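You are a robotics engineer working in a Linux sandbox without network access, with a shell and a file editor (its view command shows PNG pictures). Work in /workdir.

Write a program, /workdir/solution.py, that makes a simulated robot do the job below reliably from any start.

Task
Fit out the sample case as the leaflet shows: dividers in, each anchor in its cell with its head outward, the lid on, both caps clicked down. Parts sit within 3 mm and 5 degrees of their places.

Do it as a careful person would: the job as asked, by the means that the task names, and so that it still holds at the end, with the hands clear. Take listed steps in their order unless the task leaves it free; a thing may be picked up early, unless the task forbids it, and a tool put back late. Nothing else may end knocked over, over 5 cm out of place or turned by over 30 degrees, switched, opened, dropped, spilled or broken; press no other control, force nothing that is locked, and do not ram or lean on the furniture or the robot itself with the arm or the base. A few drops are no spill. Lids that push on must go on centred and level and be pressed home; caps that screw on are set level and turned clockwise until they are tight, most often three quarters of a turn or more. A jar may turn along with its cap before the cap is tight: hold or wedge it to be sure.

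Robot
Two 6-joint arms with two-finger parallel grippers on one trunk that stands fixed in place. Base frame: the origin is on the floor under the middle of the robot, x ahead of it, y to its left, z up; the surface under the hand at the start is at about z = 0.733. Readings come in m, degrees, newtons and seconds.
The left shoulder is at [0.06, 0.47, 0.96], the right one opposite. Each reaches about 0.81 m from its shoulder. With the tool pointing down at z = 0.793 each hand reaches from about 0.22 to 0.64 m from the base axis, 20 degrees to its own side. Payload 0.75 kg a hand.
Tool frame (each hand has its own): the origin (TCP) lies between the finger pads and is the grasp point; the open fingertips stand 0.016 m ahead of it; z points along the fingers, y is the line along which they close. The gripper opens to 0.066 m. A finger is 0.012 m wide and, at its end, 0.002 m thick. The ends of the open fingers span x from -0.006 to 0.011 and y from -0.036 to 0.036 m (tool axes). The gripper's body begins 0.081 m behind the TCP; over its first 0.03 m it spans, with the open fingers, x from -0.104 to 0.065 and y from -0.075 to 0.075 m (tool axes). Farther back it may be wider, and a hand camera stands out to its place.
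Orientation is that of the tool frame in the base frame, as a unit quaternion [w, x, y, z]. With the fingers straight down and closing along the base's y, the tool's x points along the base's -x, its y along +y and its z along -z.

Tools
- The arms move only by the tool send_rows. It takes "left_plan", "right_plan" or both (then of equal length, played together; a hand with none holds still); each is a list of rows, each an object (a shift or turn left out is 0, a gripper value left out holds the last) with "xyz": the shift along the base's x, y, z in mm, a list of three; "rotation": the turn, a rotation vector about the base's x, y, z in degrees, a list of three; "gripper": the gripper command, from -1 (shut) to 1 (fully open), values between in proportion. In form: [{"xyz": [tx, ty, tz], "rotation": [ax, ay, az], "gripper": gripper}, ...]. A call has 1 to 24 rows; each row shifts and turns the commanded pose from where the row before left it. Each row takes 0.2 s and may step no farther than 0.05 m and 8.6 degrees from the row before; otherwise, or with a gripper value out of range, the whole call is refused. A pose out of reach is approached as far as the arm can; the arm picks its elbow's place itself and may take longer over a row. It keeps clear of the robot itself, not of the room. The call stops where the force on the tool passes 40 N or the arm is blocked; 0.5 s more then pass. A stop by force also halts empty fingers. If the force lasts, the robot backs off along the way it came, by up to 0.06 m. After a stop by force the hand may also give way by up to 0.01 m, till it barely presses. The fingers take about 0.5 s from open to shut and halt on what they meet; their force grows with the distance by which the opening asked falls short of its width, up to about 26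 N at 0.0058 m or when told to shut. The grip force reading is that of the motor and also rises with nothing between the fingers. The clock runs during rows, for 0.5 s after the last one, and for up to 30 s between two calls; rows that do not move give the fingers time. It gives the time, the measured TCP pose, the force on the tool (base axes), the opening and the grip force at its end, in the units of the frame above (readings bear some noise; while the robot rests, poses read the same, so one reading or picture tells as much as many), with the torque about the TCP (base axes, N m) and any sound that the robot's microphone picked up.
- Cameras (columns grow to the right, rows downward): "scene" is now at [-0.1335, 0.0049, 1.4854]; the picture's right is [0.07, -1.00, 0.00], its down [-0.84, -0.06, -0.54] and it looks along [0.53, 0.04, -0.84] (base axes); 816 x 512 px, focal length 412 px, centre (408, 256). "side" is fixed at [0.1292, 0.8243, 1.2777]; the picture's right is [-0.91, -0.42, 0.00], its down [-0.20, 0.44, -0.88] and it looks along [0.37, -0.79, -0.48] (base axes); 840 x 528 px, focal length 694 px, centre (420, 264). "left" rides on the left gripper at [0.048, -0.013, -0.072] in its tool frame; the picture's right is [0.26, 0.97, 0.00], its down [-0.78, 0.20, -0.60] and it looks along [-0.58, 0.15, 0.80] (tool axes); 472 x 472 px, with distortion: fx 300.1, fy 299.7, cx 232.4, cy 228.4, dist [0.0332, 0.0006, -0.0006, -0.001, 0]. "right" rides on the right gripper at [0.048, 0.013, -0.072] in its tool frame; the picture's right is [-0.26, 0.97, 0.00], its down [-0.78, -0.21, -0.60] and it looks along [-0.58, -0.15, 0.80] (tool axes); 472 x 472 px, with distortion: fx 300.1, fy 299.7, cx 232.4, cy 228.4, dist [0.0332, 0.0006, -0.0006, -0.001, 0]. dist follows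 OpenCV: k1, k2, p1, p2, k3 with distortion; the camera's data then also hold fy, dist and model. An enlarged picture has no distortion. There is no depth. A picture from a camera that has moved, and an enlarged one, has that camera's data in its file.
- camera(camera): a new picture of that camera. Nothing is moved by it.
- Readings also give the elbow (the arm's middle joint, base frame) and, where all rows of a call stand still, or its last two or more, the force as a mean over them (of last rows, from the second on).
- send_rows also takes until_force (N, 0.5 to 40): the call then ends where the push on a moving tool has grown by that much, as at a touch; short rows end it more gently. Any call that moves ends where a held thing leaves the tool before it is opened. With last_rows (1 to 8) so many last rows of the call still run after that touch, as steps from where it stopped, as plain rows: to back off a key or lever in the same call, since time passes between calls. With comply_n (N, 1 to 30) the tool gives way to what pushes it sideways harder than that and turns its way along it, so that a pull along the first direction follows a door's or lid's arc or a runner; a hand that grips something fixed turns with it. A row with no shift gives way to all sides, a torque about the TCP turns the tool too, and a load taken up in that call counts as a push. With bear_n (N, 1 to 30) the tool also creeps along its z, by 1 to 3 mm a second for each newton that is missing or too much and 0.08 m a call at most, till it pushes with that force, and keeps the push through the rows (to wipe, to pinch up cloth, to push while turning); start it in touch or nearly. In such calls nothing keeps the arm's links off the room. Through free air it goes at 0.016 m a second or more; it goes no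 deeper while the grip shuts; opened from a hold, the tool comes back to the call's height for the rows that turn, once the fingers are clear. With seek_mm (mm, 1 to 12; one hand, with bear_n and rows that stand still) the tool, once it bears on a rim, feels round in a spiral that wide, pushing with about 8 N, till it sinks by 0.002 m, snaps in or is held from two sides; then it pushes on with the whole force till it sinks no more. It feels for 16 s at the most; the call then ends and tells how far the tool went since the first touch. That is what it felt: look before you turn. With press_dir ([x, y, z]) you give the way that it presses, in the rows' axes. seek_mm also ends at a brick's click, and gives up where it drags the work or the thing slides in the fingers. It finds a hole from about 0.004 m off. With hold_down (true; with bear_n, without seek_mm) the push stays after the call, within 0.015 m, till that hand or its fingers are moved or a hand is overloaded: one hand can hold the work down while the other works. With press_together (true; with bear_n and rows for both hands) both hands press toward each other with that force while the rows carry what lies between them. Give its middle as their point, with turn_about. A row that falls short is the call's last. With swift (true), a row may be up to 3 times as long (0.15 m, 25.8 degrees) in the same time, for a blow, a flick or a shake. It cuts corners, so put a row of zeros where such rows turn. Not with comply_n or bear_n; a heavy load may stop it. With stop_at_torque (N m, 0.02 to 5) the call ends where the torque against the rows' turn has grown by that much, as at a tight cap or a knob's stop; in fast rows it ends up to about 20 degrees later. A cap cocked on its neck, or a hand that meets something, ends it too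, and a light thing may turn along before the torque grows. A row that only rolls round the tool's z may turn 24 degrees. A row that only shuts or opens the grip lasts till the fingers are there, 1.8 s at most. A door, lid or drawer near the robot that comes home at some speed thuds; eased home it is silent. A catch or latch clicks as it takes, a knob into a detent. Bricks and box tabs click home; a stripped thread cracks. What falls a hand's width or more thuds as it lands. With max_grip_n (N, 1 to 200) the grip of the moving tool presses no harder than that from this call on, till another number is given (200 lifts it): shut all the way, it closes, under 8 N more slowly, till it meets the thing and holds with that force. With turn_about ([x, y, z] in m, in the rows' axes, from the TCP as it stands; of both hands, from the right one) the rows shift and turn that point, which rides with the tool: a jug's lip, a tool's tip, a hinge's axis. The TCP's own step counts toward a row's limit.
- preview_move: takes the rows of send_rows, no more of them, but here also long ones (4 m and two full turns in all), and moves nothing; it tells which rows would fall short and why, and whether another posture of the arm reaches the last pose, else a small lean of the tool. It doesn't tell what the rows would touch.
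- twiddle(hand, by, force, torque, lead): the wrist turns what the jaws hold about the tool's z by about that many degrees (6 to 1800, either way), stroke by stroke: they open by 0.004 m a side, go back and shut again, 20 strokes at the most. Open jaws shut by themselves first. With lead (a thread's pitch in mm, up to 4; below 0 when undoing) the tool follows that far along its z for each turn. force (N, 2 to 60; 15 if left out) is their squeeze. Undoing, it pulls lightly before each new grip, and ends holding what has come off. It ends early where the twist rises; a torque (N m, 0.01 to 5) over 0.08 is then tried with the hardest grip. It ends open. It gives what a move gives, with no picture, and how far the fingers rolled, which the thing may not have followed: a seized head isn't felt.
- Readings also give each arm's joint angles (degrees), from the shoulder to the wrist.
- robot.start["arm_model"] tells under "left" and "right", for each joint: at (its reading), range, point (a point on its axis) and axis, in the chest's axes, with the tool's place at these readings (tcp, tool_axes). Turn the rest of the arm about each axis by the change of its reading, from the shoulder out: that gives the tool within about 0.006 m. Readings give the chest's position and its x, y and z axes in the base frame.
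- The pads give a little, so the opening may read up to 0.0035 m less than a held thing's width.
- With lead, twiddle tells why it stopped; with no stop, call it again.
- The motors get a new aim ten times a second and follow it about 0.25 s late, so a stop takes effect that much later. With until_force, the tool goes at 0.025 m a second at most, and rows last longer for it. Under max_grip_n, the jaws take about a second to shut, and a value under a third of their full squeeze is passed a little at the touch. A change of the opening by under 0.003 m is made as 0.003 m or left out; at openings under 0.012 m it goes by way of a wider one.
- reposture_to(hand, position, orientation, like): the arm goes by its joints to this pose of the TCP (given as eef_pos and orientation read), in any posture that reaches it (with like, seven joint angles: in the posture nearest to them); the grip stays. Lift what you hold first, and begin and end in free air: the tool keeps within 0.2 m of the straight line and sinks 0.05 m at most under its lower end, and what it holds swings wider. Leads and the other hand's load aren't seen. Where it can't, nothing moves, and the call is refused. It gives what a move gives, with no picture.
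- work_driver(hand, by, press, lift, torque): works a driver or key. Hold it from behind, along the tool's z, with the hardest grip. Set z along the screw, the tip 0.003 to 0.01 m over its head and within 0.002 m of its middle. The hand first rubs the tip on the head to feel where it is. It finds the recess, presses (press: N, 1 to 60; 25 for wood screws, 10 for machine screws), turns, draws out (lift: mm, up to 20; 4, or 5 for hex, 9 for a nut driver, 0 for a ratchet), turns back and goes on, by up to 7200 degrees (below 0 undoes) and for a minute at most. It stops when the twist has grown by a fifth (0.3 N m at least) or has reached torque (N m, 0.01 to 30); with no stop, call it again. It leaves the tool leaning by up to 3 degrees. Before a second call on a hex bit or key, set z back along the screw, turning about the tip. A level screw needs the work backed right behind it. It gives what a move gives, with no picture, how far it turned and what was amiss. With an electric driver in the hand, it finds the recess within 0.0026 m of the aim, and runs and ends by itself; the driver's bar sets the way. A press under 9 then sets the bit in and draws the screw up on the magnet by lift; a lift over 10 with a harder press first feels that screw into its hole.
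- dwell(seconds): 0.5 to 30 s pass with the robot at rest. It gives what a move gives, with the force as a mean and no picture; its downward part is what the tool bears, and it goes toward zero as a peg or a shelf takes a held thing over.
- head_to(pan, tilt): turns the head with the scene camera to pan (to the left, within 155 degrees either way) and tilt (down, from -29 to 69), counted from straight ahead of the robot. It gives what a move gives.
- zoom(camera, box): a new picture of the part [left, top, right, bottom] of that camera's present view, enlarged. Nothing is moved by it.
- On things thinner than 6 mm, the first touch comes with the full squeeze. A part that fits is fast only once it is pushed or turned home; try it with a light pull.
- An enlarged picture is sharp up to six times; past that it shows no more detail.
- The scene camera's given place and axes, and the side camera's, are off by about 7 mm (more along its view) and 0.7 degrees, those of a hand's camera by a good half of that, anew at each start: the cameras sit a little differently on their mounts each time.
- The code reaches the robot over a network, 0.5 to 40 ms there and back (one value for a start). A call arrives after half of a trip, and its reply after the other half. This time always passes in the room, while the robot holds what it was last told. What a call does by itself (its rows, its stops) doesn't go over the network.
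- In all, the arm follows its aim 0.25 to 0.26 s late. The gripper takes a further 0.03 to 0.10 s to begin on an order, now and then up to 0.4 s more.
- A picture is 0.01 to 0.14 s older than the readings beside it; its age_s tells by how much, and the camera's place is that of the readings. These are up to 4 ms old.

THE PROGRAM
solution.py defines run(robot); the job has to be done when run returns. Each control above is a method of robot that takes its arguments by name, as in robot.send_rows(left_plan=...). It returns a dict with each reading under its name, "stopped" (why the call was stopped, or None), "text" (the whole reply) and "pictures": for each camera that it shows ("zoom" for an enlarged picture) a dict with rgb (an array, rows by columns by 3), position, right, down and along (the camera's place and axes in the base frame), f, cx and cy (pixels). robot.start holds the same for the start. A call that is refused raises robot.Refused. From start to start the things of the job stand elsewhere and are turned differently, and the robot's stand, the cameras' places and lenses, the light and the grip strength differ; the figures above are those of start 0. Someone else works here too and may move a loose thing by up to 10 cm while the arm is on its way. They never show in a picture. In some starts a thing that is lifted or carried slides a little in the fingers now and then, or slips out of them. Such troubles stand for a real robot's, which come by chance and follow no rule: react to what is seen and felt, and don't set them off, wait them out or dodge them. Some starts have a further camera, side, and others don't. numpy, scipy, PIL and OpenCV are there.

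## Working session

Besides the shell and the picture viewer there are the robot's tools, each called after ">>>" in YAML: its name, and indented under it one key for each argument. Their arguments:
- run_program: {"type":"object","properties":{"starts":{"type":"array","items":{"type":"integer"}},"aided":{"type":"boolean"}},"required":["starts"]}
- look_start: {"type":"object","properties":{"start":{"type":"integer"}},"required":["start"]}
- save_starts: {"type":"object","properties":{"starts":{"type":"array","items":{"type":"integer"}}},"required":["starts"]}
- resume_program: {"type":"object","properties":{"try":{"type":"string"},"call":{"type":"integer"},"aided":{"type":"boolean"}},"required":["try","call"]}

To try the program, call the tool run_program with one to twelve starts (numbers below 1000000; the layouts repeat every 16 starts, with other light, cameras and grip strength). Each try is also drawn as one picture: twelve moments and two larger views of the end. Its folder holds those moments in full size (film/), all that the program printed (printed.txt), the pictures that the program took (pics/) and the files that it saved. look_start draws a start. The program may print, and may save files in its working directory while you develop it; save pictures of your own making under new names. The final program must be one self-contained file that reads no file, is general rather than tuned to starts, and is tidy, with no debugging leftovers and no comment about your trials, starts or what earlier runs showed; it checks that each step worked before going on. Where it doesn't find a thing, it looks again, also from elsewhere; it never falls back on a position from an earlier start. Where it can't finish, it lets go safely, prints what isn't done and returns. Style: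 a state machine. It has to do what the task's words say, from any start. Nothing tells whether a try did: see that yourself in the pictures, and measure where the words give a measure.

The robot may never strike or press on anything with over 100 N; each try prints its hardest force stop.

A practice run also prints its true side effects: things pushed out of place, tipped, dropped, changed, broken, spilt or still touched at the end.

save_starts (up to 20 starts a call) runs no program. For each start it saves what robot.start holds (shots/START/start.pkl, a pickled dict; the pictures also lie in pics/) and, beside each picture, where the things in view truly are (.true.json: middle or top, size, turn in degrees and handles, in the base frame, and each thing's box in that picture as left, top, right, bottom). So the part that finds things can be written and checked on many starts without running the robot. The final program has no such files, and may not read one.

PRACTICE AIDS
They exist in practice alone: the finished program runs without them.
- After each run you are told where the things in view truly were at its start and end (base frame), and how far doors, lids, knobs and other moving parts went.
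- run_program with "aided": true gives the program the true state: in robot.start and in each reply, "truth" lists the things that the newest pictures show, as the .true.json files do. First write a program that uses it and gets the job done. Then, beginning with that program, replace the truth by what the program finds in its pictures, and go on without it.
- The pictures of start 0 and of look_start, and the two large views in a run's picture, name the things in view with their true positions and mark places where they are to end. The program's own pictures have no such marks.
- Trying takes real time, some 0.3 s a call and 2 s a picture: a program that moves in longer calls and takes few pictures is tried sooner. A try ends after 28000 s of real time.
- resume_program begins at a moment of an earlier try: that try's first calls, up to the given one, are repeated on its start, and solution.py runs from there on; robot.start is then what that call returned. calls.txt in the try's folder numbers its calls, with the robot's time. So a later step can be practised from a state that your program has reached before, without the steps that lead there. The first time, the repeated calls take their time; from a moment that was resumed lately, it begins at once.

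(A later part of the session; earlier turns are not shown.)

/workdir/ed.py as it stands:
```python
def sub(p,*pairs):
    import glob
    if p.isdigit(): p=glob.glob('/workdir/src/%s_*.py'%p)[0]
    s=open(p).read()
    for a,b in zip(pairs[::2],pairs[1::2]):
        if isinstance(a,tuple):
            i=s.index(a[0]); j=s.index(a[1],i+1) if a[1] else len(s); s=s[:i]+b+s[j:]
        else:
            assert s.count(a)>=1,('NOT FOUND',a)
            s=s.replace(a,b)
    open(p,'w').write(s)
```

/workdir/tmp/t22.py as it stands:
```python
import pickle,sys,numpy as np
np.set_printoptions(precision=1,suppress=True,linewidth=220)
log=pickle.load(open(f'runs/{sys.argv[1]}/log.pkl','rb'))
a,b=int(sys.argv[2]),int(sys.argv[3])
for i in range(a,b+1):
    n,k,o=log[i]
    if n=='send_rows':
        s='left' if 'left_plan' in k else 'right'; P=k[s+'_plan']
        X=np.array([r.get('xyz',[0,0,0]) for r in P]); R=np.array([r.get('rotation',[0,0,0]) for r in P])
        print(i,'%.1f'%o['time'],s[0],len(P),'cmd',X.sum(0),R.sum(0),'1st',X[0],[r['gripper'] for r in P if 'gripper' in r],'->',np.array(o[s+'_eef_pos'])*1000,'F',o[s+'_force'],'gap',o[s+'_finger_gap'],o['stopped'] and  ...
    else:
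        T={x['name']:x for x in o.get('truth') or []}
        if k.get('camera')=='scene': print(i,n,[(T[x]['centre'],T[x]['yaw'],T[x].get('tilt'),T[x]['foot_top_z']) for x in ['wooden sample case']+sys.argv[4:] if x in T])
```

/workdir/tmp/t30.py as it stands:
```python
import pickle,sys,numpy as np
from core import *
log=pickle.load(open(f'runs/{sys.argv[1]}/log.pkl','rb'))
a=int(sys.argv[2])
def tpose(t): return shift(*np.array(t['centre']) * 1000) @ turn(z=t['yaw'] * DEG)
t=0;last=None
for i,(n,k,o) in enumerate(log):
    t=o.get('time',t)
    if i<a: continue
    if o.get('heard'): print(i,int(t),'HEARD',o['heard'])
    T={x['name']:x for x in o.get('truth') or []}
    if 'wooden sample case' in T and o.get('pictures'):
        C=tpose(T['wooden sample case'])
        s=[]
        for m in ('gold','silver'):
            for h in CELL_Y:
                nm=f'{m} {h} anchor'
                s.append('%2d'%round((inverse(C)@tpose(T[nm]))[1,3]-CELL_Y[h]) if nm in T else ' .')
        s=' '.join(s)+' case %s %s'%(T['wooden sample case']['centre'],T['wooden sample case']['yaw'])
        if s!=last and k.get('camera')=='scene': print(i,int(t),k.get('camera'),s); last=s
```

```bash
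cd /workdir && ./py tmp/t30.py 034_start125 950 | cut -c1-120; grep -h "ROLLED\|SEAT lid\|SEAT .* cap\|CLICKED\|ASIDE lid" runs/034_start125/printed.txt | cut -c1-150; ./py tmp/t30.py 034_start128 950 | cut -c1-120;  grep -h "ROLLED\|SEAT lid\|SEAT .* cap\|CLICKED\|ASIDE lid" runs/034_start128/printed.txt | cut -c1-150
```

```text
953 1323 scene  0  2  1  0  2  0  0 -3  4  1 case [0.373, 0.032, 0.754] -90.0
962 1336 scene  0  2  1  0  2  0  0 -3  3  1 case [0.373, 0.032, 0.754] -90.0
967 1345 scene  0  2  1  0  2  0  0 -3  4  1 case [0.373, 0.032, 0.754] -90.0
1003 1409 scene  0  2  1  0  2  0  0  0  4  1 case [0.373, 0.032, 0.754] -90.0
1008 1417 scene  0  2  1  0  2  0  0 -3  4  1 case [0.373, 0.032, 0.754] -90.0
1026 1441 scene  0  2  1  0  2  0  0 -3  3  1 case [0.373, 0.032, 0.754] -90.0
1030 1446 scene  0  2  1  0  2  0  0 -3  1  1 case [0.373, 0.032, 0.754] -90.0
1035 1455 scene  0  2  1  0  2  0  0 -3 -2  1 case [0.373, 0.032, 0.754] -90.0
1064 1518 scene  0  2  1  0  2  0  0 -1 -2  1 case [0.373, 0.032, 0.754] -90.0
1068 1524 scene  0  2  1  0  2  0  0  0 -2  1 case [0.373, 0.032, 0.754] -90.0
1073 1532 scene  0  2  1  0  2  0  0  3 -2  1 case [0.373, 0.032, 0.754] -90.0
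1100 1591 scene  0  2  1  0  2  0  0  2 -2  1 case [0.373, 0.032, 0.754] -90.0
1104 1597 scene  0  2  1  0  2  0  0  1 -2  1 case [0.373, 0.032, 0.754] -90.0
1109 1605 scene  0  2  1  0  2  0  0  3 -2  1 case [0.373, 0.032, 0.754] -90.0
1136 1666 scene  0  2  1  0  2  0  0  1 -2  1 case [0.373, 0.032, 0.754] -90.0
1145 1681 scene  0  2  1  0  2  0  0  3 -2  1 case [0.373, 0.032, 0.754] -90.0
1171 1741 scene  0  2  1  0  2  0  0  1 -2  1 case [0.373, 0.032, 0.754] -90.0
1179 1753 scene  0  2  1  0  2  0  0 -1 -2  1 case [0.373, 0.032, 0.754] -90.0
1184 1762 scene  0  2  1  0  2  0  0  3 -2  1 case [0.373, 0.032, 0.754] -90.0
1218 1832 scene  0  2  1  0  2  0  0  2 -2  1 case [0.373, 0.032, 0.754] -90.0
1226 1843 scene  0  2  1  0  2  0  0  0 -2  1 case [0.373, 0.032, 0.754] -90.0
1231 1852 scene  0  2  1  0  2  0  0  3 -2  1 case [0.373, 0.032, 0.754] -90.0
1258 1912 scene  0  2  1  0  2  0  0  2 -2  1 case [0.373, 0.032, 0.754] -90.0
1266 1923 scene  0  2  1  0  2  0  0  0 -2  1 case [0.373, 0.032, 0.754] -90.0
1271 1931 scene  0  2  1  0  2  0  0 -3 -2  1 case [0.373, 0.032, 0.754] -90.0
1412 2155 HEARD snap
1462 2218 scene -1  1  0 -1  1 -1 -1 -4 -3  0 case [0.374, 0.032, 0.754] -90.0
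1486 2251 HEARD snap
 903 1249 ROLLED gold eye anchor left 3.5 [0.2 3.7] [0.  4.  0.9] -> [ 0.1 -0.4] [ 0.   0.  -0.1]
 933 1294 ROLLED silver dome anchor left 3.5 [-0.4  3.7] [-0.5  4.   0.8] -> [-0.2 -2.8] [-0.5 -3.  -0.2]
 968 1346 ROLLED silver stud anchor left 3.5 [-0.6  3.8] [-1.5  4.  -0.1] -> [-0.6  3.7] [-1.5  4.  -0.1]
1009 1418 ROLLED silver dome anchor right 3.5 [-0.2 -2.8] [-0.5 -3.  -0.2] -> [-0.2 -2.8] [-0.5 -3.  -0.2]
1036 1456 ROLLED silver stud anchor right 3.5 [-0.7  3.9] [-1.5  4.  -0.1] -> [-0.8 -1.9] [-1.5 -2.  -0.1]
1074 1533 ROLLED silver dome anchor right 3.5 [-0.2 -2.6] [-0.5 -3.   0.8] -> [-0.6  2.7] [-0.5  3.  -0.2]
1110 1606 ROLLED silver dome anchor right 3.5 [-0.4  2.8] [-0.5  3.  -0.2] -> [-0.7  2.6] [-0.5  3.  -0.2]
1146 1681 ROLLED silver dome anchor right 3.5 [-0.6  2.7] [-0.5  3.  -0.2] -> [-1.1  2.6] [-1.5  3.  -0.2]
1185 1762 ROLLED silver dome anchor right 3.5 [-1.   2.7] [-1.5  3.  -0.2] -> [-1.1  2.5] [-1.5  3.  -0.2]
1232 1853 ROLLED silver dome anchor right 3.5 [-0.9  2.6] [-1.5  3.  -0.2] -> [-1.2  2.5] [-1.5  3.  -0.2]
1272 1932 ROLLED silver dome anchor right 3.5 [-1.1  2.5] [-1.5  3.  -0.2] -> [-1.4 -3.2] [-1.5 -3.  -0.2]
1279 1951 SEAT lid right [-24.   0.] roll -0
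1327 2031 SEAT first cap right [ 0. -0.] roll -0
1343 2055 SEAT first cap right [0. 0.] roll 0
1418 2160 CLICKED first cap right None [-0.8 -0.  -0.  -0.8 -0.  -0. ]
1418 2160 SEAT second cap left [-0. -0.] roll -0
1492 2256 CLICKED second cap left None [0.8 0.3 0.  0.8 0.3 0. ]
950 1266 scene  0 -1  2  0  0  0  0 -3 -2  0 case [0.359, 0.042, 0.749] -92.0
969 1289 scene  0 -1  3  0  0  0  0 -3 -2  0 case [0.359, 0.042, 0.749] -92.0
973 1295 scene  0  0  0  0  0  0  0 -3 -2  0 case [0.359, 0.042, 0.749] -92.0
978 1303 scene  0  0  1  0  0  0  0 -3 -2  0 case [0.359, 0.042, 0.749] -92.0
984 1317 scene  0  0 -3  0  0  0  0 -3 -2  0 case [0.359, 0.042, 0.749] -92.0
1008 1344 scene  0  0 -3  0  0  0  0 -1 -2  0 case [0.359, 0.042, 0.749] -92.0
1012 1350 scene  0  0 -3  0  0  0  0  1 -2  0 case [0.359, 0.042, 0.749] -92.0
1016 1355 scene  0  0 -3  0  0  0  0  0 -2  0 case [0.359, 0.042, 0.749] -92.0
1044 1407 scene  0  0 -3  0  0  0  0  0  1  0 case [0.359, 0.042, 0.749] -92.0
1052 1418 scene  0  0 -3  0  0  0  0  0  0  0 case [0.359, 0.042, 0.749] -92.0
1089 1484 scene  0  0  0  0  0  0  0  0  0  0 case [0.359, 0.042, 0.749] -92.0
1094 1493 scene  0  0  1  0  0  0  0  0  0  0 case [0.359, 0.042, 0.749] -92.0
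1098 1501 scene  0  0  3  0  0  0  0  0  0  0 case [0.359, 0.042, 0.749] -92.0
1119 1532 scene  0  0  1  0  0  0  0  0  0  0 case [0.359, 0.042, 0.749] -92.0
1123 1537 scene  0  0  0  0  0  0  0  0  0  0 case [0.359, 0.042, 0.749] -92.0
1128 1546 scene  0  0  2  0  0  0  0  0  0  0 case [0.359, 0.042, 0.749] -92.0
1150 1582 scene  0  0  1  0  0  0  0  0  0  0 case [0.359, 0.042, 0.749] -92.0
1154 1588 scene  0  0  0  0  0  0  0  0  0  0 case [0.359, 0.042, 0.749] -92.0
1159 1597 scene  0  0 -3  0  0  0  0  0  0  0 case [0.359, 0.042, 0.749] -92.0
1190 1646 scene  0  0  0  0  0  0  0  0  0  0 case [0.359, 0.042, 0.749] -92.0
1195 1655 scene  0  0  3  0  0  0  0  0  0  0 case [0.359, 0.042, 0.749] -92.0
1218 1693 scene  0  0  2  0  0  0  0  0  0  0 case [0.359, 0.042, 0.749] -92.0
1222 1699 scene  0  0 -1  0  0  0  0  0  0  0 case [0.359, 0.042, 0.749] -92.0
1227 1708 scene  0  0 -3  0  0  0  0  0  0  0 case [0.359, 0.042, 0.749] -92.0
1249 1744 scene  0  0  0  0  0  0  0  0  0  0 case [0.359, 0.042, 0.749] -92.0
1254 1753 scene  0  0 -4  0  0  0  0  0  0  0 case [0.359, 0.042, 0.749] -92.0
1258 1761 scene  0  0  3  0  0  0  0  0  0  0 case [0.359, 0.042, 0.749] -92.0
1277 1791 scene  0  0  2  0  0  0  0  0  0  0 case [0.359, 0.042, 0.749] -92.0
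1281 1797 scene  0  0 -1  0  0  0  0  0  0  0 case [0.359, 0.042, 0.749] -92.0
1286 1805 scene  0  0 -3  0  0  0  0  0  0  0 case [0.359, 0.042, 0.749] -92.0
1483 2081 HEARD snap
1552 2178 HEARD snap
 945 1254 ROLLED gold eye anchor left 3.5 [-0.5  3.1] [-0.6  3.1 -0.1] -> [-0.7 -0.3] [-0.5  0.1 -0.1]
 979 1304 ROLLED gold dome anchor left 3.5 [-0.2  2. ] [ 0.4  2.1 -0.2] -> [-0.4  0.2] [ 0.4  3.1 -0.2]
1022 1364 ROLLED silver dome anchor left 3.5 [-0.6 -2.7] [-0.4 -3.1 -0.2] -> [-0.1  0.2] [ 0.5 -0.  -0.2]
1058 1427 ROLLED silver stud anchor right 3.5 [ 0.4 -2.2] [ 0.9 -2.1 -0.1] -> [ 0.1 -0.2] [ 0.8 -0.1 -0.1]
1095 1494 ROLLED gold dome anchor left 3.5 [-0.2 -3.1] [ 0.6 -2.9 -0.2] -> [-0.  -0.2] [ 0.4  3.1 -0.2]
1129 1546 ROLLED gold dome anchor left 3.5 [0.1 3.6] [ 0.4  3.1 -0.2] -> [0.3 2.7] [ 1.4  2.1 -0.2]
1160 1597 ROLLED gold dome anchor left 3.5 [0.4 2.6] [ 1.4  2.1 -0.2] -> [ 0.4 -2.9] [ 1.6 -2.9 -0.2]
1196 1655 ROLLED gold dome anchor left 3.5 [ 0.5 -3. ] [ 1.6 -2.9 -0.2] -> [1.  3.8] [ 1.4  3.1 -0.2]
1228 1709 ROLLED gold dome anchor left 3.5 [1.1 3.7] [ 1.4  3.1 -0.2] -> [ 1.  -2.8] [ 1.6 -2.9 -0.2]
1255 1754 ROLLED gold dome anchor left 3.5 [ 1.1 -2.8] [ 1.6 -2.9 -0.2] -> [ 1.7 -2.8] [ 2.5 -0.9 -0.2]
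1287 1806 ROLLED gold dome anchor left 3.5 [1.7 3.8] [ 2.4  3.1 -0.2] -> [ 1.8 -2.6] [ 2.6 -2.8 -0.2]
1292 1813 SEAT lid right [24. -0.] roll 0
1398 1977 SEAT first cap left [-0. -0.] roll -0
1489 2086 CLICKED first cap left None [0.6 0.  0.  0.6 0.  0. ]
1489 2086 SEAT second cap right [-0.  0.] roll 0
1558 2183 CLICKED second cap right None [-0.8 -0.1 -0.  -0.8 -0.1 -0. ]
```

```bash
cd /workdir && grep -H "ROLLED" runs/034_start*/printed.txt | cut -c15-17,30-170
```

```text
124: 947 1280 ROLLED silver eye anchor right 3.5 [0.2 2.5] [  0.  -32.3  -0.1] -> [ 0.2 -0.7] [  0.  -32.3  -0.1]
124: 977 1321 ROLLED silver dome anchor right 3.5 [-0.4  4.4] [-0.4  4.4 -0.2] -> [-0.1 -1. ] [-0.1 -0.7 -0.2]
125: 903 1249 ROLLED gold eye anchor left 3.5 [0.2 3.7] [0.  4.  0.9] -> [ 0.1 -0.4] [ 0.   0.  -0.1]
125: 933 1294 ROLLED silver dome anchor left 3.5 [-0.4  3.7] [-0.5  4.   0.8] -> [-0.2 -2.8] [-0.5 -3.  -0.2]
125: 968 1346 ROLLED silver stud anchor left 3.5 [-0.6  3.8] [-1.5  4.  -0.1] -> [-0.6  3.7] [-1.5  4.  -0.1]
125:1009 1418 ROLLED silver dome anchor right 3.5 [-0.2 -2.8] [-0.5 -3.  -0.2] -> [-0.2 -2.8] [-0.5 -3.  -0.2]
125:1036 1456 ROLLED silver stud anchor right 3.5 [-0.7  3.9] [-1.5  4.  -0.1] -> [-0.8 -1.9] [-1.5 -2.  -0.1]
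125:1074 1533 ROLLED silver dome anchor right 3.5 [-0.2 -2.6] [-0.5 -3.   0.8] -> [-0.6  2.7] [-0.5  3.  -0.2]
125:1110 1606 ROLLED silver dome anchor right 3.5 [-0.4  2.8] [-0.5  3.  -0.2] -> [-0.7  2.6] [-0.5  3.  -0.2]
125:1146 1681 ROLLED silver dome anchor right 3.5 [-0.6  2.7] [-0.5  3.  -0.2] -> [-1.1  2.6] [-1.5  3.  -0.2]
125:1185 1762 ROLLED silver dome anchor right 3.5 [-1.   2.7] [-1.5  3.  -0.2] -> [-1.1  2.5] [-1.5  3.  -0.2]
125:1232 1853 ROLLED silver dome anchor right 3.5 [-0.9  2.6] [-1.5  3.  -0.2] -> [-1.2  2.5] [-1.5  3.  -0.2]
125:1272 1932 ROLLED silver dome anchor right 3.5 [-1.1  2.5] [-1.5  3.  -0.2] -> [-1.4 -3.2] [-1.5 -3.  -0.2]
127: 904 1240 ROLLED gold eye anchor left 3.5 [ 0.3 -2.5] [-0.4 -2.  -0.1] -> [ 0.  -0.4] [-1.5 -0.  -0.1]
127: 936 1282 ROLLED gold dome anchor left 3.5 [-0.3 -3.7] [-0.7 -2.5 -0.2] -> [-0.6  3.1] [-1.6  3.1 -0.2]
127: 976 1359 ROLLED gold dome anchor left 3.5 [-0.6  3. ] [-1.6  3.1 -0.2] -> [-0.6 -1. ] [-0.7 -2.5 -0.2]
127:1018 1441 ROLLED gold dome anchor left 3.5 [-0.6 -3.1] [-0.7 -2.5 -0.2] -> [-0.8  3.3] [-1.   3.9 -0.2]
127:1053 1511 ROLLED gold dome anchor left 3.5 [-0.8  3.3] [-1.   3.9 -0.2] -> [-0.7 -2.3] [-1.5 -1.9 -0.2]
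127:1094 1592 ROLLED gold dome anchor left 3.5 [-0.8 -2.3] [-1.5 -1.9 -0.2] -> [-0.8  3.6] [-1.   3.9 -0.2]
127:1129 1666 ROLLED gold dome anchor left 3.5 [-0.8  3.5] [-1.   3.9 -0.2] -> [-0.8 -2. ] [-1.5 -1.9 -0.2]
127:1167 1740 ROLLED gold dome anchor left 3.5 [-0.8 -2.1] [-1.5 -1.9 -0.2] -> [-0.8  1.1] [-1.3  1.7 -0.2]
128: 945 1254 ROLLED gold eye anchor left 3.5 [-0.5  3.1] [-0.6  3.1 -0.1] -> [-0.7 -0.3] [-0.5  0.1 -0.1]
128: 979 1304 ROLLED gold dome anchor left 3.5 [-0.2  2. ] [ 0.4  2.1 -0.2] -> [-0.4  0.2] [ 0.4  3.1 -0.2]
128:1022 1364 ROLLED silver dome anchor left 3.5 [-0.6 -2.7] [-0.4 -3.1 -0.2] -> [-0.1  0.2] [ 0.5 -0.  -0.2]
128:1058 1427 ROLLED silver stud anchor right 3.5 [ 0.4 -2.2] [ 0.9 -2.1 -0.1] -> [ 0.1 -0.2] [ 0.8 -0.1 -0.1]
128:1095 1494 ROLLED gold dome anchor left 3.5 [-0.2 -3.1] [ 0.6 -2.9 -0.2] -> [-0.  -0.2] [ 0.4  3.1 -0.2]
128:1129 1546 ROLLED gold dome anchor left 3.5 [0.1 3.6] [ 0.4  3.1 -0.2] -> [0.3 2.7] [ 1.4  2.1 -0.2]
128:1160 1597 ROLLED gold dome anchor left 3.5 [0.4 2.6] [ 1.4  2.1 -0.2] -> [ 0.4 -2.9] [ 1.6 -2.9 -0.2]
128:1196 1655 ROLLED gold dome anchor left 3.5 [ 0.5 -3. ] [ 1.6 -2.9 -0.2] -> [1.  3.8] [ 1.4  3.1 -0.2]
128:1228 1709 ROLLED gold dome anchor left 3.5 [1.1 3.7] [ 1.4  3.1 -0.2] -> [ 1.  -2.8] [ 1.6 -2.9 -0.2]
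128:1255 1754 ROLLED gold dome anchor left 3.5 [ 1.1 -2.8] [ 1.6 -2.9 -0.2] -> [ 1.7 -2.8] [ 2.5 -0.9 -0.2]
128:1287 1806 ROLLED gold dome anchor left 3.5 [1.7 3.8] [ 2.4  3.1 -0.2] -> [ 1.8 -2.6] [ 2.6 -2.8 -0.2]
129: 943 1247 ROLLED gold stud anchor left 3.5 [-0.1 -2.8] [-0.8 -3.  -0.1] -> [-0.2 -0.2] [ 0.1 -1.  -0.1]
129: 971 1289 ROLLED silver stud anchor left 3.5 [-0.6 -3.1] [-0.8 -3.1 -0.1] -> [-0.5 -3.1] [-0.8 -3.1 -0.1]
129:1001 1343 ROLLED silver stud anchor left 3.5 [-0.5 -3.1] [-0.8 -3.1 -0.1] -> [-0.5  2.4] [-0.9  2.9 -0.1]
129:1046 1420 ROLLED silver stud anchor right 3.5 [-0.4  2.4] [-0.9  2.9 -0.1] -> [-0.5  2.3] [-0.9  2.9 -0.1]
129:1088 1501 ROLLED silver stud anchor right 3.5 [-0.3  2.4] [-0.9  2.9 -0.1] -> [-0.4  2.2] [-0.9  1.9 -0.1]
129:1132 1582 ROLLED silver stud anchor right 3.5 [-0.3  2.2] [-0.9  1.9 -0.1] -> [-0.6  2.1] [-0.9  1.9 -0.1]
129:1171 1659 ROLLED silver stud anchor right 3.5 [-0.7  2.1] [-0.9  1.9 -0.1] -> [-0.9  2. ] [-0.9  1.9 -0.1]
129:1219 1749 ROLLED silver stud anchor right 3.5 [-0.7  2. ] [-0.9  1.9 -0.1] -> [-0.9  1.9] [-0.9  1.9 -0.1]
130:1087 1420 ROLLED gold stud anchor right 3.5 [ 2.3 -3.5] [ 1.8 -1.9  0.9] -> [2.5 0.9] [ 2.6  2.1 -0.1]
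130:1118 1473 ROLLED silver dome anchor left 3.5 [0.3 2.5] [0.4 3.  0.8] -> [ 0.3 -0.6] [ 0.5 -0.   0.8]
130:1147 1518 ROLLED silver stud anchor left 3.5 [-0.7 -3.1] [-1.1 -3.1  0.9] -> [-0.5  0. ] [-1.2 -0.1 -0.1]
131: 999 1280 ROLLED gold eye anchor left 3.5 [-0.5 -2.6] [-1.2 -3.  -0.1] -> [-1.  -4.4] [-1.1 -5.  -0.1]
131:1024 1324 ROLLED silver countersunk anchor right 3.5 [0.1 2.6] [0.7 3.  0.4] -> [0.1 0.6] [ 0.7  1.  -0.6]
131:1066 1395 ROLLED gold eye anchor left 3.5 [-0.6 -4.3] [-1.1 -5.  -0.1] -> [-0.9  1.4] [-1.2  1.  -0.1]
132: 913 1268 ROLLED silver stud anchor left 3.5 [-1.1  3.1] [-0.9  2.9  0.9] -> [-1.   1.3] [-0.9  0.9  0.9]
133: 997 1297 ROLLED gold dome anchor left 3.5 [ 0.6 -2.1] [ 1.5 -2.1  0.8] -> [ 0.7 -0.8] [ 1.5 -1.1  0.8]
133:1019 1327 ROLLED gold stud anchor left 3.5 [ 1.4 -2.4] [ 1.8 -2.1  0.9] -> [1.5 0.3] [ 1.9 -0.1 -0.1]
133:1046 1369 ROLLED silver dome anchor left 3.5 [ 0.4 -4.1] [ 0.4 -4.  -0.2] -> [0.7 1.3] [ 0.5  1.  -0.2]
133:1075 1422 ROLLED silver stud anchor right 3.5 [0.6 2.1] [0.9 2.  0.9] -> [0.6 0.3] [ 0.9  0.  -0.1]
134: 945 1270 ROLLED gold dome anchor left 3.5 [ 0.1 -2.6] [-0.2 -2.2  0.8] -> [-0.   0.1] [0.2 0.7 0.8]
134: 988 1340 ROLLED silver dome anchor right 3.5 [0.5 3.1] [0.3 3.2 0.8] -> [0.8 3.1] [0.3 3.2 0.8]
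134:1027 1419 ROLLED silver dome anchor right 3.5 [0.5 3.1] [0.3 3.2 0.8] -> [ 1.2 -2.3] [ 0.6 -2.9  0.8]
134:1063 1492 ROLLED silver dome anchor right 3.5 [ 0.6 -2.3] [ 0.6 -2.9  0.8] -> [0.7 0.8] [-0.1  0.2  0.8]
135: 966 1280 ROLLED silver eye anchor left 3.5 [-1.   3.4] [-0.7  4.1 -0.1] -> [-0.9 -0.5] [-0.3  0.1 -0.1]
135: 990 1312 ROLLED silver stud anchor left 3.5 [-0.5  2.2] [ 0.2  3.6 -0.1] -> [-0.5  0.1] [-0.6  1.6 -0.1]
```

```bash
cd /workdir && cat dev.py; ls -t tmp/*.py | head -20; cat src/60_arm.py
```

```text
# ------------------------------------------------------------------------------- development only
import pickle as _pk, time as _time, traceback as _tb, sys as _sys
np.set_printoptions(precision=2, suppress=True, linewidth=220)
U = spread(1, 1, 1, 1, 1, 1)
class Log:
    def __init__(s, robot):
        s.r = robot; s.log = [('start', {}, s.strip(robot.start))]; s.start = robot.start; s.Refused = robot.Refused; s.last = robot.start; s.tag = ''; s.truth = {}; s.note(robot.start)
    def note(s, r):
        T = r.get('truth') or []
        for t in T:
            if 'white' not in t['name']: s.truth[t['name']] = t
        s.whites = [t for t in T if 'white' in t['name']] or getattr(s, 'whites', [])
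    def strip(s, r):
        o = {k: v for k, v in r.items() if k != 'pictures'}
        o['pictures'] = {c: {**{k: v for k, v in p.items() if k != 'rgb'}, 'shape': p['rgb'].shape} for c, p in r.get('pictures', {}).items()}
        return o
    def __getattr__(s, n):
        def f(**k):
            t = _time.time()
            r = getattr(s.r, n)(**k)
            o = s.strip(r); o['wall'] = _time.time() - t; o['tag'] = s.tag
            s.log.append((n, k, o))
            if 'left_eef_pos' in r: s.last = r
            if r.get('pictures'): s.note(r)
            for l in r['text'].split('\n'):
                if 'sound' in l.lower() or 'heard' in l.lower(): say('   SOUND', l)
            if r.get('stopped'): say('   STOPPED', r['stopped'])
            return r
        return f
    def save(s): _pk.dump(s.log, open('log.pkl', 'wb'))
def say(*a): print('%4d %4.0f' % (len(RB.log) - 1, RB.last['time']), *a)
def overlay(fit, name):
    ims = []
    for view in dict.fromkeys(o.view for o in fit.outlines):
        im = np.uint8(np.clip(view.rgb[..., ::-1] * 1.25, 0, 255)).copy()
        for o in fit.outlines:
            if o.view is view:
                for p, m in zip(view.project(apply(o.body.world(), o.points)), o.misfit):
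                    cv2.circle(im, (int(p[0] * 8), int(p[1] * 8)), 6, (0, 255, 0) if abs(m) < 1.5 else (255, 0, 255), -1, cv2.LINE_AA, 3)
        ims.append(cv2.copyMakeBorder(im, 0, 512 - len(im), 0, 0, cv2.BORDER_CONSTANT))
    if ims: cv2.imwrite('o%04d%s.jpg' % (len(RB.log) - 1, name), np.hstack(ims), [cv2.IMWRITE_JPEG_QUALITY, 80])
def tpose(t): return shift(*np.array(t['centre']) * 1000) @ turn(z=t['yaw'] * DEG)
def hook(cls, name, after=None, before=None):
    real = getattr(cls, name)
    def f(self, *a, **k):
        if before: before(self, *a, **k)
        r = real(self, *a, **k)
        if after: after(self, r, *a, **k)
        return r
    setattr(cls, name, f)
def compare(bench):
    if not RB.truth: return
    P = [(a, RB.truth[a.name]) for a in bench.anchors if a.found and a.name in RB.truth]
    A = np.array([a.world()[:2, 3] for a, t in P]) @ [1, 1j]; B = np.array([t['centre'][:2] for a, t in P]) @ [1000, 1000j]
    r = np.sum((A - A.mean()) * np.conj(B - B.mean())); r /= abs(r)
    say('vs truth: mm', np.abs(A - A.mean() - (B - B.mean()) * r).round(1), 'deg', np.array([wrap(yaw_of(a.world()) - np.angle(r) - t['yaw'] * DEG) / DEG for a, t in P]).round(0))
_real_run = globals().get('run')
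def run(robot):
    global RB
    RB = Log(robot); t = _time.time(); c = _time.process_time()
    try: (globals().get('main') or _real_run)(RB)
    except Exception: print('CRASH'); _tb.print_exc(file=_sys.stdout)
    say('END wall %.0f cpu %.0f' % (_time.time() - t, _time.process_time() - c))
    RB.save(); print('\n' * 3 + ' ' * 2500)
def frames_of(b):
    F = {p.name: p for p in b.parts}; F['scene'] = b.camera; F['platform'] = b.platform
    for a in b.arms: F.update({a.side + k: getattr(a, k) for k in ('hand', 'forearm', 'camera', 'grip')}); F.update({a.side + 'f%d' % i: f for i, f in enumerate(a.fingers)})
    return F
def snap(b, *what):
    F = frames_of(b); N = {id(f): n for n, f in F.items()}
    RB.log[-1][2].setdefault('snap', []).append(dict(what=what, frames={n: (f.pose, N.get(id(f.parent)), getattr(f, 'found', None), getattr(f, 'table_tint', None)) for n, f in F.items()},
        arms={a.side: (a.calibration.errors, a.calibration.covariance, a.correction, N.get(id(a.held))) for a in b.arms}, table=b.table))
hook(Bench, 'look', before=lambda s, arm, part=None, *a, **k: snap(s, 'look', arm.side, part and part.name, a, k))
tmp/t38.py
tmp/t19.py
tmp/common.py
tmp/e2.py
tmp/e1.py
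tmp/t41.py
tmp/t40.py
tmp/t39.py
tmp/t37.py
tmp/t36.py
tmp/t35.py
tmp/t34.py
tmp/v1.py
tmp/t33.py
tmp/t32.py
tmp/t31.py
tmp/t30.py
tmp/e33.py
tmp/t29.py
tmp/t28.py
# ----------------------------------------------------------------------------------------------- arms

PINCH = shift(5.4, 0, FINGERTIP)  # the point between the fingertips, in the tool's frame
MAX_CORRECTION = spread(2.5, 2.5, 2.5, 0.8, 0.8, 0.8)  # how far a hand may be from where its calibration puts it
FIRST_GAIN = 0.9  # the share of a miss that is made up for while the commanded pose is known only roughly


class Setback(Exception):
    """A step has not worked out."""


class Link:
    """The robot's controls, its latest readings, and how many caps it has heard click home and not pop off."""

    def __init__(self, robot):
        self.robot, self.readings, self.clicks = robot, robot.start, 0

    def act(self, control, **arguments):
        try:
            self.readings = getattr(self.robot, control)(**arguments)
        except self.robot.Refused as refusal:
            raise Setback(f"{control} was refused: {refusal}") from refusal
        heard = str(self.readings.get("heard"))
        self.clicks += heard.count("snap") + heard.count("click") - heard.count("pop")
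        return self.readings

    def picture(self, camera, part=None):
        """A picture without distortion of a camera's whole view, or of a part of it."""
        height, width = self.robot.start["pictures"][camera]["rgb"].shape[:2]
        return self.robot.zoom(camera=camera, box=part or [0, 0, width, height])["pictures"]["zoom"]


class Drive:
    """Takes an arm's joints to given angles in spite of their sag and friction."""

    FRICTION = np.array([0.23, 0.71, 0.41, 0.07, 0.06, 0.30]) * DEG
    STIFFNESS = np.array([43, 265, 227, 10, 37, 10]) * 1000  # N mm per radian

    def __init__(self, link, side):
        self.link, self.side, self.chain = link, side, Chain(link.robot.start, side)
        self.command, self.gain = self.command_for(self.joints()), FIRST_GAIN

    def reading(self, name):
        return np.array(self.link.readings[f"{self.side}_{name}"])

    def pose(self):
        return pose_of(self.reading("eef_pos") * 1000,
                       Rotation.from_quat(np.roll(self.reading("orientation"), -1)).as_matrix())

    def joints(self):
        return self.chain.refine(self.pose(), self.reading("joint angles")[JOINTS] * DEG)

    def command_for(self, joints, heading=0.0):
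        """The pose to ask for so that the joints, coming along with the given signs, stop at these angles."""
        pose, rates = self.chain.forward(joints)
        hand = WRIST_BEHIND * np.cross(rates[3:].T, pose[:3, 2])[:, 2] / 300
        wrist = rates[2] / 300 - hand
        sag = [0, 0.833 * wrist[1] - 0.342 * wrist[2] + 0.103 * hand[1] - 0.175,
               0.601 * wrist[2] + 0.442 * hand[2] + 0.06, 0.74 * hand[3], 0, 0]
        return self.chain.forward(joints + np.array(sag) * DEG + heading * self.FRICTION)[0]

    def rows_to(self, command):
        step, self.command = difference(command, self.command), command
        count = int(max(norm(step[:3]) / 48, norm(step[3:]) / (8.4 * DEG))) + 1
        return [{"xyz": (step[:3] / count).tolist(), "rotation": (step[3:] / count / DEG).tolist()}
                for _ in range(count)]

    def rows_along(self, path):
        reached, heading, rows = self.joints(), np.zeros(6), []
        for joints in path:
            moving = np.abs(joints - reached) > 0.03 * DEG
            heading, reached = np.where(moving, np.sign(joints - reached), heading), np.where(moving, joints, reached)
            rows += self.rows_to(self.command_for(joints, heading))
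        return rows

    def send(self, rows, **options):
        """Plays the rows. Where they end early, the commanded pose is known only roughly afterwards."""
        for first in range(0, len(rows), 24):
            reply = self.link.act("send_rows", **{f"{self.side}_plan": rows[first:first + 24]}, **options)
            reason = reply["stopped"] or ("out of reach" if "out of reach" in reply["text"] else None)
            if reason:
                self.command, self.gain = self.pose(), FIRST_GAIN
                raise Setback(f"the {self.side} arm stopped: {reason}")

    def trim(self, wanted):
        """Learns from the miss at the end of a move through free air."""
        miss = difference(self.pose(), self.chain.forward(wanted)[0])
        limit = spread(16, 16, 16, 3, 3, 3) * self.gain ** 2
        self.command = moved(self.command, np.clip(miss * self.gain, -limit, limit))
        self.gain = max(0.25, self.gain * 0.7)


class Arm:
    """An arm with its hand and camera, steered in the table's frame."""

    def __init__(self, link, side):
        self.link, self.side, self.sign = link, side, 1 if side == "left" else -1
        self.drive = Drive(link, side)
        self.calibration, self.correction = Calibration(self.drive.chain), np.zeros(6)
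        self.hand, self.forearm = Body("hand", palm_shape()), Body("forearm", forearm_shape())
        self.fingers = [Body("finger", finger_shape(k, UNKNOWN, 1.0), parent=self.hand) for k in (-1, 1)]
        self.bodies = [self.hand, self.forearm] + self.fingers
        picture = link.picture(side)
        self.camera = Camera(side, picture, inverse(self.drive.pose()) @ given_pose(picture), self.hand)
        self.plan, self.grip, self.calibrated = None, Frame(PINCH, self.hand), False
        self.update()

    @property
    def chain(self):
        return self.calibration.chain

    @property
    def gap(self):
        return float(self.drive.reading("finger_gap")) * 1000

    @property
    def held(self):
        return self.plan.part if self.plan else None

    def feels(self, width):
        """Whether the shut fingers have stopped on something that wide."""
        return max(0.8, width - 4.5) < self.gap < width + 2

    def pinches(self):
        return self.gap > 0.8 and self.drive.reading("finger_force") > 5

    def update(self):
        self.hand.pose = moved(self.chain.forward(self.drive.joints())[0], self.correction)
        for k, finger in zip((-1, 1), self.fingers):
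            finger.pose = shift(y=k * self.gap / 2)
        wrist = wrist_of(self.hand.pose)
        back = unit(self.drive.reading("elbow") * 1000 - USUAL_TABLE_HEIGHT * UP - wrist)
        self.forearm.pose = shift(*wrist) @ turn(z=bearing(back)) @ turn(y=-np.arcsin(back[2]))

    def seen_at(self, covariance):
        """Takes over the hand's pose as just fitted, as far as the joints' readings allow.

        With a covariance, in the hand's axes, the pose is trusted enough to learn from it.
        """
        joints, axes = self.drive.joints(), block_diag(self.hand.pose[:3, :3], self.hand.pose[:3, :3])
        if covariance is not None:
            self.calibration.learn(joints, self.hand.pose, axes @ covariance @ axes.T)
        miss, grip = difference(self.hand.pose, self.chain.forward(joints)[0]), self.grip.world()
        self.correction = miss / max(1, np.abs(miss / MAX_CORRECTION).max())
        self.update()
        self.grip.place(grip, self.hand)

    def view(self, points=None):
        """The whole view of the hand's camera, or a close-up of some points."""
        part = None if points is None else self.camera.box_around(points)
        return View(self.camera, self.link.picture(self.side, part))

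    def within_reach(self, pose):
        """The pose, drawn toward the shoulder if the arm would have to stretch out for it."""
        inward = unit((self.chain.shoulder - wrist_of(pose)) * [1, 1, 0])
        return shift(*inward * max(0, self.chain.stretch(pose) - 594)) @ pose

    def path(self, goals, pace, start=None):
        """Joint angles, one set for each row, on straight lines through the goals, slowing down at each."""
        path = [self.drive.joints() if start is None else self.chain.solve(start)]
        for goal in (moved(goal, -self.correction) for goal in goals):
            first, last = path[-1], self.chain.solve(goal)
            origin = self.chain.forward(first)[0]
            way = difference(goal, origin)
            count = int(max(norm(way[:3]) / pace, max(norm(way[3:]), abs(last - first)[5]) / (5.5 * DEG))) + 2
            for share in (1 - np.cos(np.pi * np.arange(1, count) / count)) / 2:
                joints = first + (last - first) * share
                pose = pose_of(origin[:3, 3] + way[:3] * share, self.chain.forward(joints)[0][:3, :3])
                path.append(self.chain.solve(pose) if self.chain.stretch(pose) < 595 else joints)
            path.append(last)
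        return path[1:]

    def level_stops(self, start, end, depth=2):
        """Waypoints between two poses, with which a leaning hand does not tip its load as it turns."""
        axes = self.chain.forward((self.chain.solve(start) + self.chain.solve(end)) / 2)[0][:3, :3]
        tip = np.cross(axes @ unit(start[2, :3] + end[2, :3]), UP)
        middle = self.within_reach(pose_of((start + end)[:3, 3] / 2, rotation(unit(tip) * np.arcsin(norm(tip))) @ axes))
        if not depth or norm(tip) < 0.1 or self.chain.strain(middle) > 1.5:
            return []
        return [*self.level_stops(start, middle, depth - 1), middle, *self.level_stops(middle, end, depth - 1)]

    def go(self, *goals, gap=None, pace=28, free=True):
        """Moves the hand through the goals, by about pace mm a row. free tells that it will touch nothing."""
        path = self.path(goals, pace)
        rows = self.drive.rows_along(path) + [{}, {}]
        if gap is not None:
            rows[0]["gripper"] = 2 * gap / FULL_GAP - 1
        self.play(rows)
        if free:
            self.drive.trim(path[-1])

    def is_at(self, goal, points, tolerance):
        """Whether points of the hand's frame are within the tolerance (level, upright) of their places at the goal."""
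        miss = apply(self.hand.pose, points) - apply(goal, points)
        return np.linalg.norm(miss[:, :2], axis=1).max() < tolerance[0] and np.abs(miss[:, 2]).max() < tolerance[1]

    def settle(self, goal, points, tolerance):
        """Goes to a goal nearby, with a few more tries if the readings show a miss."""
        for _ in range(4):
            self.go(goal, pace=6)
            if self.is_at(goal, points, tolerance):
                return
        if not self.is_at(goal, [PINCH[:3, 3]], np.add(tolerance, 5)):
            raise Setback(f"the {self.side} hand is held back")

    def press(self, force):
        """Presses straight down with the fingertips, by about force N, and eases off."""
        joints = self.drive.joints()
        pose, rates = self.drive.chain.forward(joints)
        give = rates.T @ np.r_[-UP, np.cross(pose[:3, :3] @ PINCH[:3, 3], -UP)] / Drive.STIFFNESS
        forces = np.linspace(0, force, int(force / 2.5) + 2)
        for stroke, heading in ((forces, np.sign(give)), (forces[::-2], 0.0), ([0], 0.0)):
            self.play([row for step in stroke
                       for row in self.drive.rows_to(self.drive.command_for(joints + give * step, heading))] + [{}])

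    def hold(self, plan):
        """From now on the plan's part moves with the hand, by way of the grip, in which it may slide."""
        self.plan, self.grip.pose = plan, PINCH
        plan.part.place(plan.part.world(), self.grip)

    def rise(self, height):
        goal = self.within_reach(raised(self.hand.pose, height))
        self.go(goal, pace=8, free=False)
        shortfall = goal[2, 3] - self.hand.pose[2, 3]
        if shortfall > (height - 3 if self.held else height / 2):
            raise Setback(f"the {self.side} hand does not come free")
        if abs(shortfall) > 4:
            self.drive.gain = FIRST_GAIN

    def set_gap(self, gap):
        self.play([{"gripper": min(2 * gap / FULL_GAP - 1, 1)}, {}])

    def play(self, rows, **options):
        try:
            self.drive.send(rows, **options)
        finally:
            self.update()

    def park_pose(self):
        """Out of the way, with the camera looking across the table between the open fingers."""
        return shift(290, self.sign * 520, 300) @ downward(self.sign * 108 * DEG)

    def find_camera(self, views):
        """Measures where the camera sits on the hand, from how it sees the fingers before different backgrounds."""
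        fingers = [Body("finger", finger_shape(k, BLACK), shift(y=k * self.gap / 2), self.hand) for k in (-1, 1)]
        given, results = self.camera.pose, []
        for offset in sorted(itertools.product((0, -11, 11, -22, 22), (0, -11, 11, -22, 22), (0, -14, 14)), key=norm):
            self.camera.pose = given @ shift(*offset)
            Fit(views, fingers, fingers, {self.camera: spread(8, 8, 8)}, 12)
            fit = Fit(views, fingers, fingers, {self.camera: spread(3, 3, 3, 0.17, 0.17, 0.17)}, 4)
            results.append((fit.share(), self.camera.pose))
            if fit.share() > 0.65:
                break
        share, self.camera.pose = max(results, key=first)
        if share < 0.25:
            self.camera.pose = given
            raise Setback(f"the {self.side} camera does not see the fingers")
```

```bash
cd /workdir && cat tmp/e33.py; cat replay.py; head -c 1500 tmp/e2.py; grep -n "INSPECT\|SEAT silver countersunk\|SEATED silver countersunk" runs/034_start128/printed.txt | head -5 | cut -c1-200; ./py tmp/t22.py 034_start128 960 980 "gold dome anchor" | cut -c1-220
```

```text
from ed import sub
sub('80','''            results.append((fits[-1].share(), part.pose))
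            fits[0].undo()
''','''            pose, sight, eye = part.pose, part.middle() - self.camera.pose[:3, 3], self.camera.pose[2, 3]
            fits[0].undo()
            parallax = sight[:2] / sight[2] * (eye - self.camera.pose[2, 3])
            results.append((fits[-1].share(), shift(*parallax) @ pose))
''')
sub('90','''                    self.bench.search(arm)
        return self.survey
''','''                    self.bench.search(arm)
        return self.place_case if self.part.known() else self.survey
''')
"""Replay(run).at(i): bench as it was before the look whose last picture is log entry i"""
from core import *; import core, data, pickle, copy
exec(open('/workdir/dev.py').read().split('def tpose')[0]); exec('def frames_of' + open('/workdir/dev.py').read().split('def frames_of')[1].split('def snap')[0])
class Replay:
    class Refused(Exception): pass
    def __init__(s, run):
        s.log, P = data.load(run); s.P = {o['i']: o for o in P}; s.start = dict(s.log[0][2]); s.start['pictures'] = {c: dict(p, rgb=np.zeros(p['shape'])) for c, p in s.start['pictures'].items()}
        s.snaps = {i: o['snap'][-1] for i, (n, k, o) in enumerate(s.log) if 'snap' in o}; s.i = 0
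        s.link = Link(s); s.b = b = Bench(s.link, [Arm(s.link, k) for k in ('left', 'right')])
    def head_to(s, **k): return s.start
    def zoom(s, camera, box):
        s.i = min(i for i in s.P if i > s.i and s.P[i]['cam'] == camera); return dict(pictures={'zoom': data.pic(s.P[s.i])})
    def at(s, i):
        s.i = i = max(k for k in s.snaps if k < i); S = s.snaps[i]; F = frames_of(s.b); s.link.readings = s.P[min(k for k in s.P if k > i)]['last']
        for n, (pose, par, found, tint) in S['frames'].items(): F[n].pose, F[n].parent, F[n].found, F[n].table_tint = pose, F.get(par), found, tint
        for a in s.b.arms:
            c = a.calibration; c.errors, c.covariance, a.correction, h = S['arms'][a.side]; a.plan = Plan(a, F[h], None, None, True) if h else None; a.calibrated = True; c.chain = c.given.adjusted(c.errors); c.sightings = []
        s.b.table = S['table']; w = S['what']; s.what = w
        if w[0] == 'look': s.arm, s.part = s.b.arms[w[1] == 'right'], F.get(w[2])
        return s.b
    def look(s, i): s.at(i); return s.b.look(s.arm, s.part, *s.what[3], **s.what[4])
from ed import sub
sub('30',
'''        return misfits[pick], weights[pick] / (EDGE_DOUBT[0] ** 2 + (EDGE_DOUBT[1] * view.scale_at(self.body)) ** 2), rows
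''','''        variance = EDGE_DOUBT[0] ** 2 + (EDGE_DOUBT[1] * view.scale_at(self.body)) ** 2
        return misfits[pick], weights[pick] / variance, rows
''')
sub('60',
'and how many clicks it has heard."""','and how many caps it has heard click home and not pop off."""',
'''        self.clicks += any(sound in str(self.readings.get("heard")) for sound in ("snap", "click"))
''','''        heard = str(self.readings.get("heard"))
        self.clicks += heard.count("snap") + heard.count("click") - heard.count("pop")
''',
'''        return View(self.camera, self.link.picture(self.side, None if points is None else self.camera.box_around(points)))
''','''        part = None if points is None else self.camera.box_around(points)
        return View(self.camera, self.link.picture(self.side, part))
''',
'''            if self.is_at(goal, points, tolerance):
                break
''','''            if self.is_at(goal, points, tolerance):
                return
        if not self.is_at(goal, [PINCH[:3, 3]], np.add(tolerance, 5)):
            raise Setback(f"the {self.side} hand is held back")
''',
('        if goal[2, 3] - self.hand.pose[2, 3] > max(12','    def play('),
'''        shortfall = goal[2, 3] - self.hand.pose[2, 3]
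        if shortfall > (height - 3 if self.held else height / 2):
            raise Setback(f"the {self.side568: 858 1130 SEAT silver countersunk anchor left [3. 0.] roll 0
605: 912 1197 SEATED silver countersunk anchor [-0.3 -0.2 -0.  -0.3  0.  -0. ] true [ 0.1 -0.1 -0.6] roll -0
608: 918 1210 INSPECT x [-0.5  0.7 -0.1  0.1 -0.3  0.1  0.4 -0.4  0.5 -0.4] y [ 3.1 -0.5  2.1  0.1  0.4  0.4  0.6 -2.8 -2.1  0.1] not seated ['lid', 'first cap', 'second cap']
693:1066 1448 INSPECT x [-0.5  0.8 -0.2  0.2 -0.4  0.3  0.5  0.   0.2 -0.4] y [-0.2  0.5 -3.1  0.1  0.4  0.3  0.3  0.2 -0.2  0.1] not seated ['lid', 'first cap', 'second cap']
715:1100 1502 INSPECT x [-0.4  0.8  0.1  0.2 -0.4  0.2  0.5 -0.1  0.1 -0.5] y [-0.1  0.5  3.6  0.   0.4  0.3  0.2  0.2 -0.2  0.1] not seated ['lid', 'first cap', 'second cap']
960 zoom [([0.359, 0.042, 0.749], -92.0, 0, [0.724, 0.774]), ([0.363, 0.097, 0.74], 45.0, 86, [0.724, 0.756])]
962 1282.4 l 4 cmd [-0.   0.4  8.5] [-0.6 -0.6 -0.8] 1st [-0.7  0.   8.4] [] -> [360.9  88.5 769.6] F [6.6, -9.2, -5.8] gap 0.0037 None
964 zoom [([0.359, 0.042, 0.749], -92.0, 0, [0.724, 0.774]), ([0.363, 0.097, 0.74], 45.0, 86, [0.724, 0.756])]
966 1286.6 l 4 cmd [  1.   -0.9 -11.4] [0.4 0.5 0.1] 1st [  0.4  -0.8 -10.2] [] -> [361.6  87.4 767.6] F [-6.5, 8.0, 2.5] gap 0.0037 None
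967 1289.6 l 12 cmd [-6.5 -2.   3.1] [-0.5 -0.4  0.1] 1st [-3.4  0.2 -1.7] [] -> [361.5  87.7 763.8] F [5.1, -5.2, -2.5] gap 0.0037 None
969 zoom [([0.359, 0.042, 0.749], -92.0, 0, [0.724, 0.774]), ([0.364, 0.097, 0.74], 103.0, 86, [0.725, 0.755])]
971 1295.3 l 12 cmd [-3.7  0.4 -0.8] [ 0.1 -0.  -0.1] 1st [ 2.6  2.7 -4.1] [] -> [357.5  88.  764.4] F [7.6, -8.6, -1.2] gap 0.0037 None
973 zoom [([0.359, 0.042, 0.749], -92.0, 0, [0.724, 0.774]), ([0.361, 0.097, 0.74], 16.0, 86, [0.723, 0.758])]
975 1301.9 l 17 cmd [ 5.1 -0.9  9.3] [-0.4 -0.3  0.1] 1st [ 3.9  0.6 -0.8] [] -> [356.2  89.1 767.1] F [1.3, -2.4, -6.2] gap 0.0037 None
976 1303.7 l 6 cmd [-0.3 -0.3 21.5] [-0.2 -0.1 -0.1] 1st [-1.4  1.1  1.7] [] -> [356.6  89.6 787.1] F [-0.4, 0.4, -5.7] gap 0.0037 None
978 zoom [([0.359, 0.042, 0.749], -92.0, 0, [0.724, 0.774]), ([0.362, 0.097, 0.74], 28.0, 86, [0.724, 0.757])]
980 1308.3 l 4 cmd [-0.   1.1 18.4] [0.2 0.1 0.2] 1st [0.3 0.8 8.7] [] -> [356.4  90.3 806.2] F [-0.2, -0.3, -5.6] gap 0.0037 None
```

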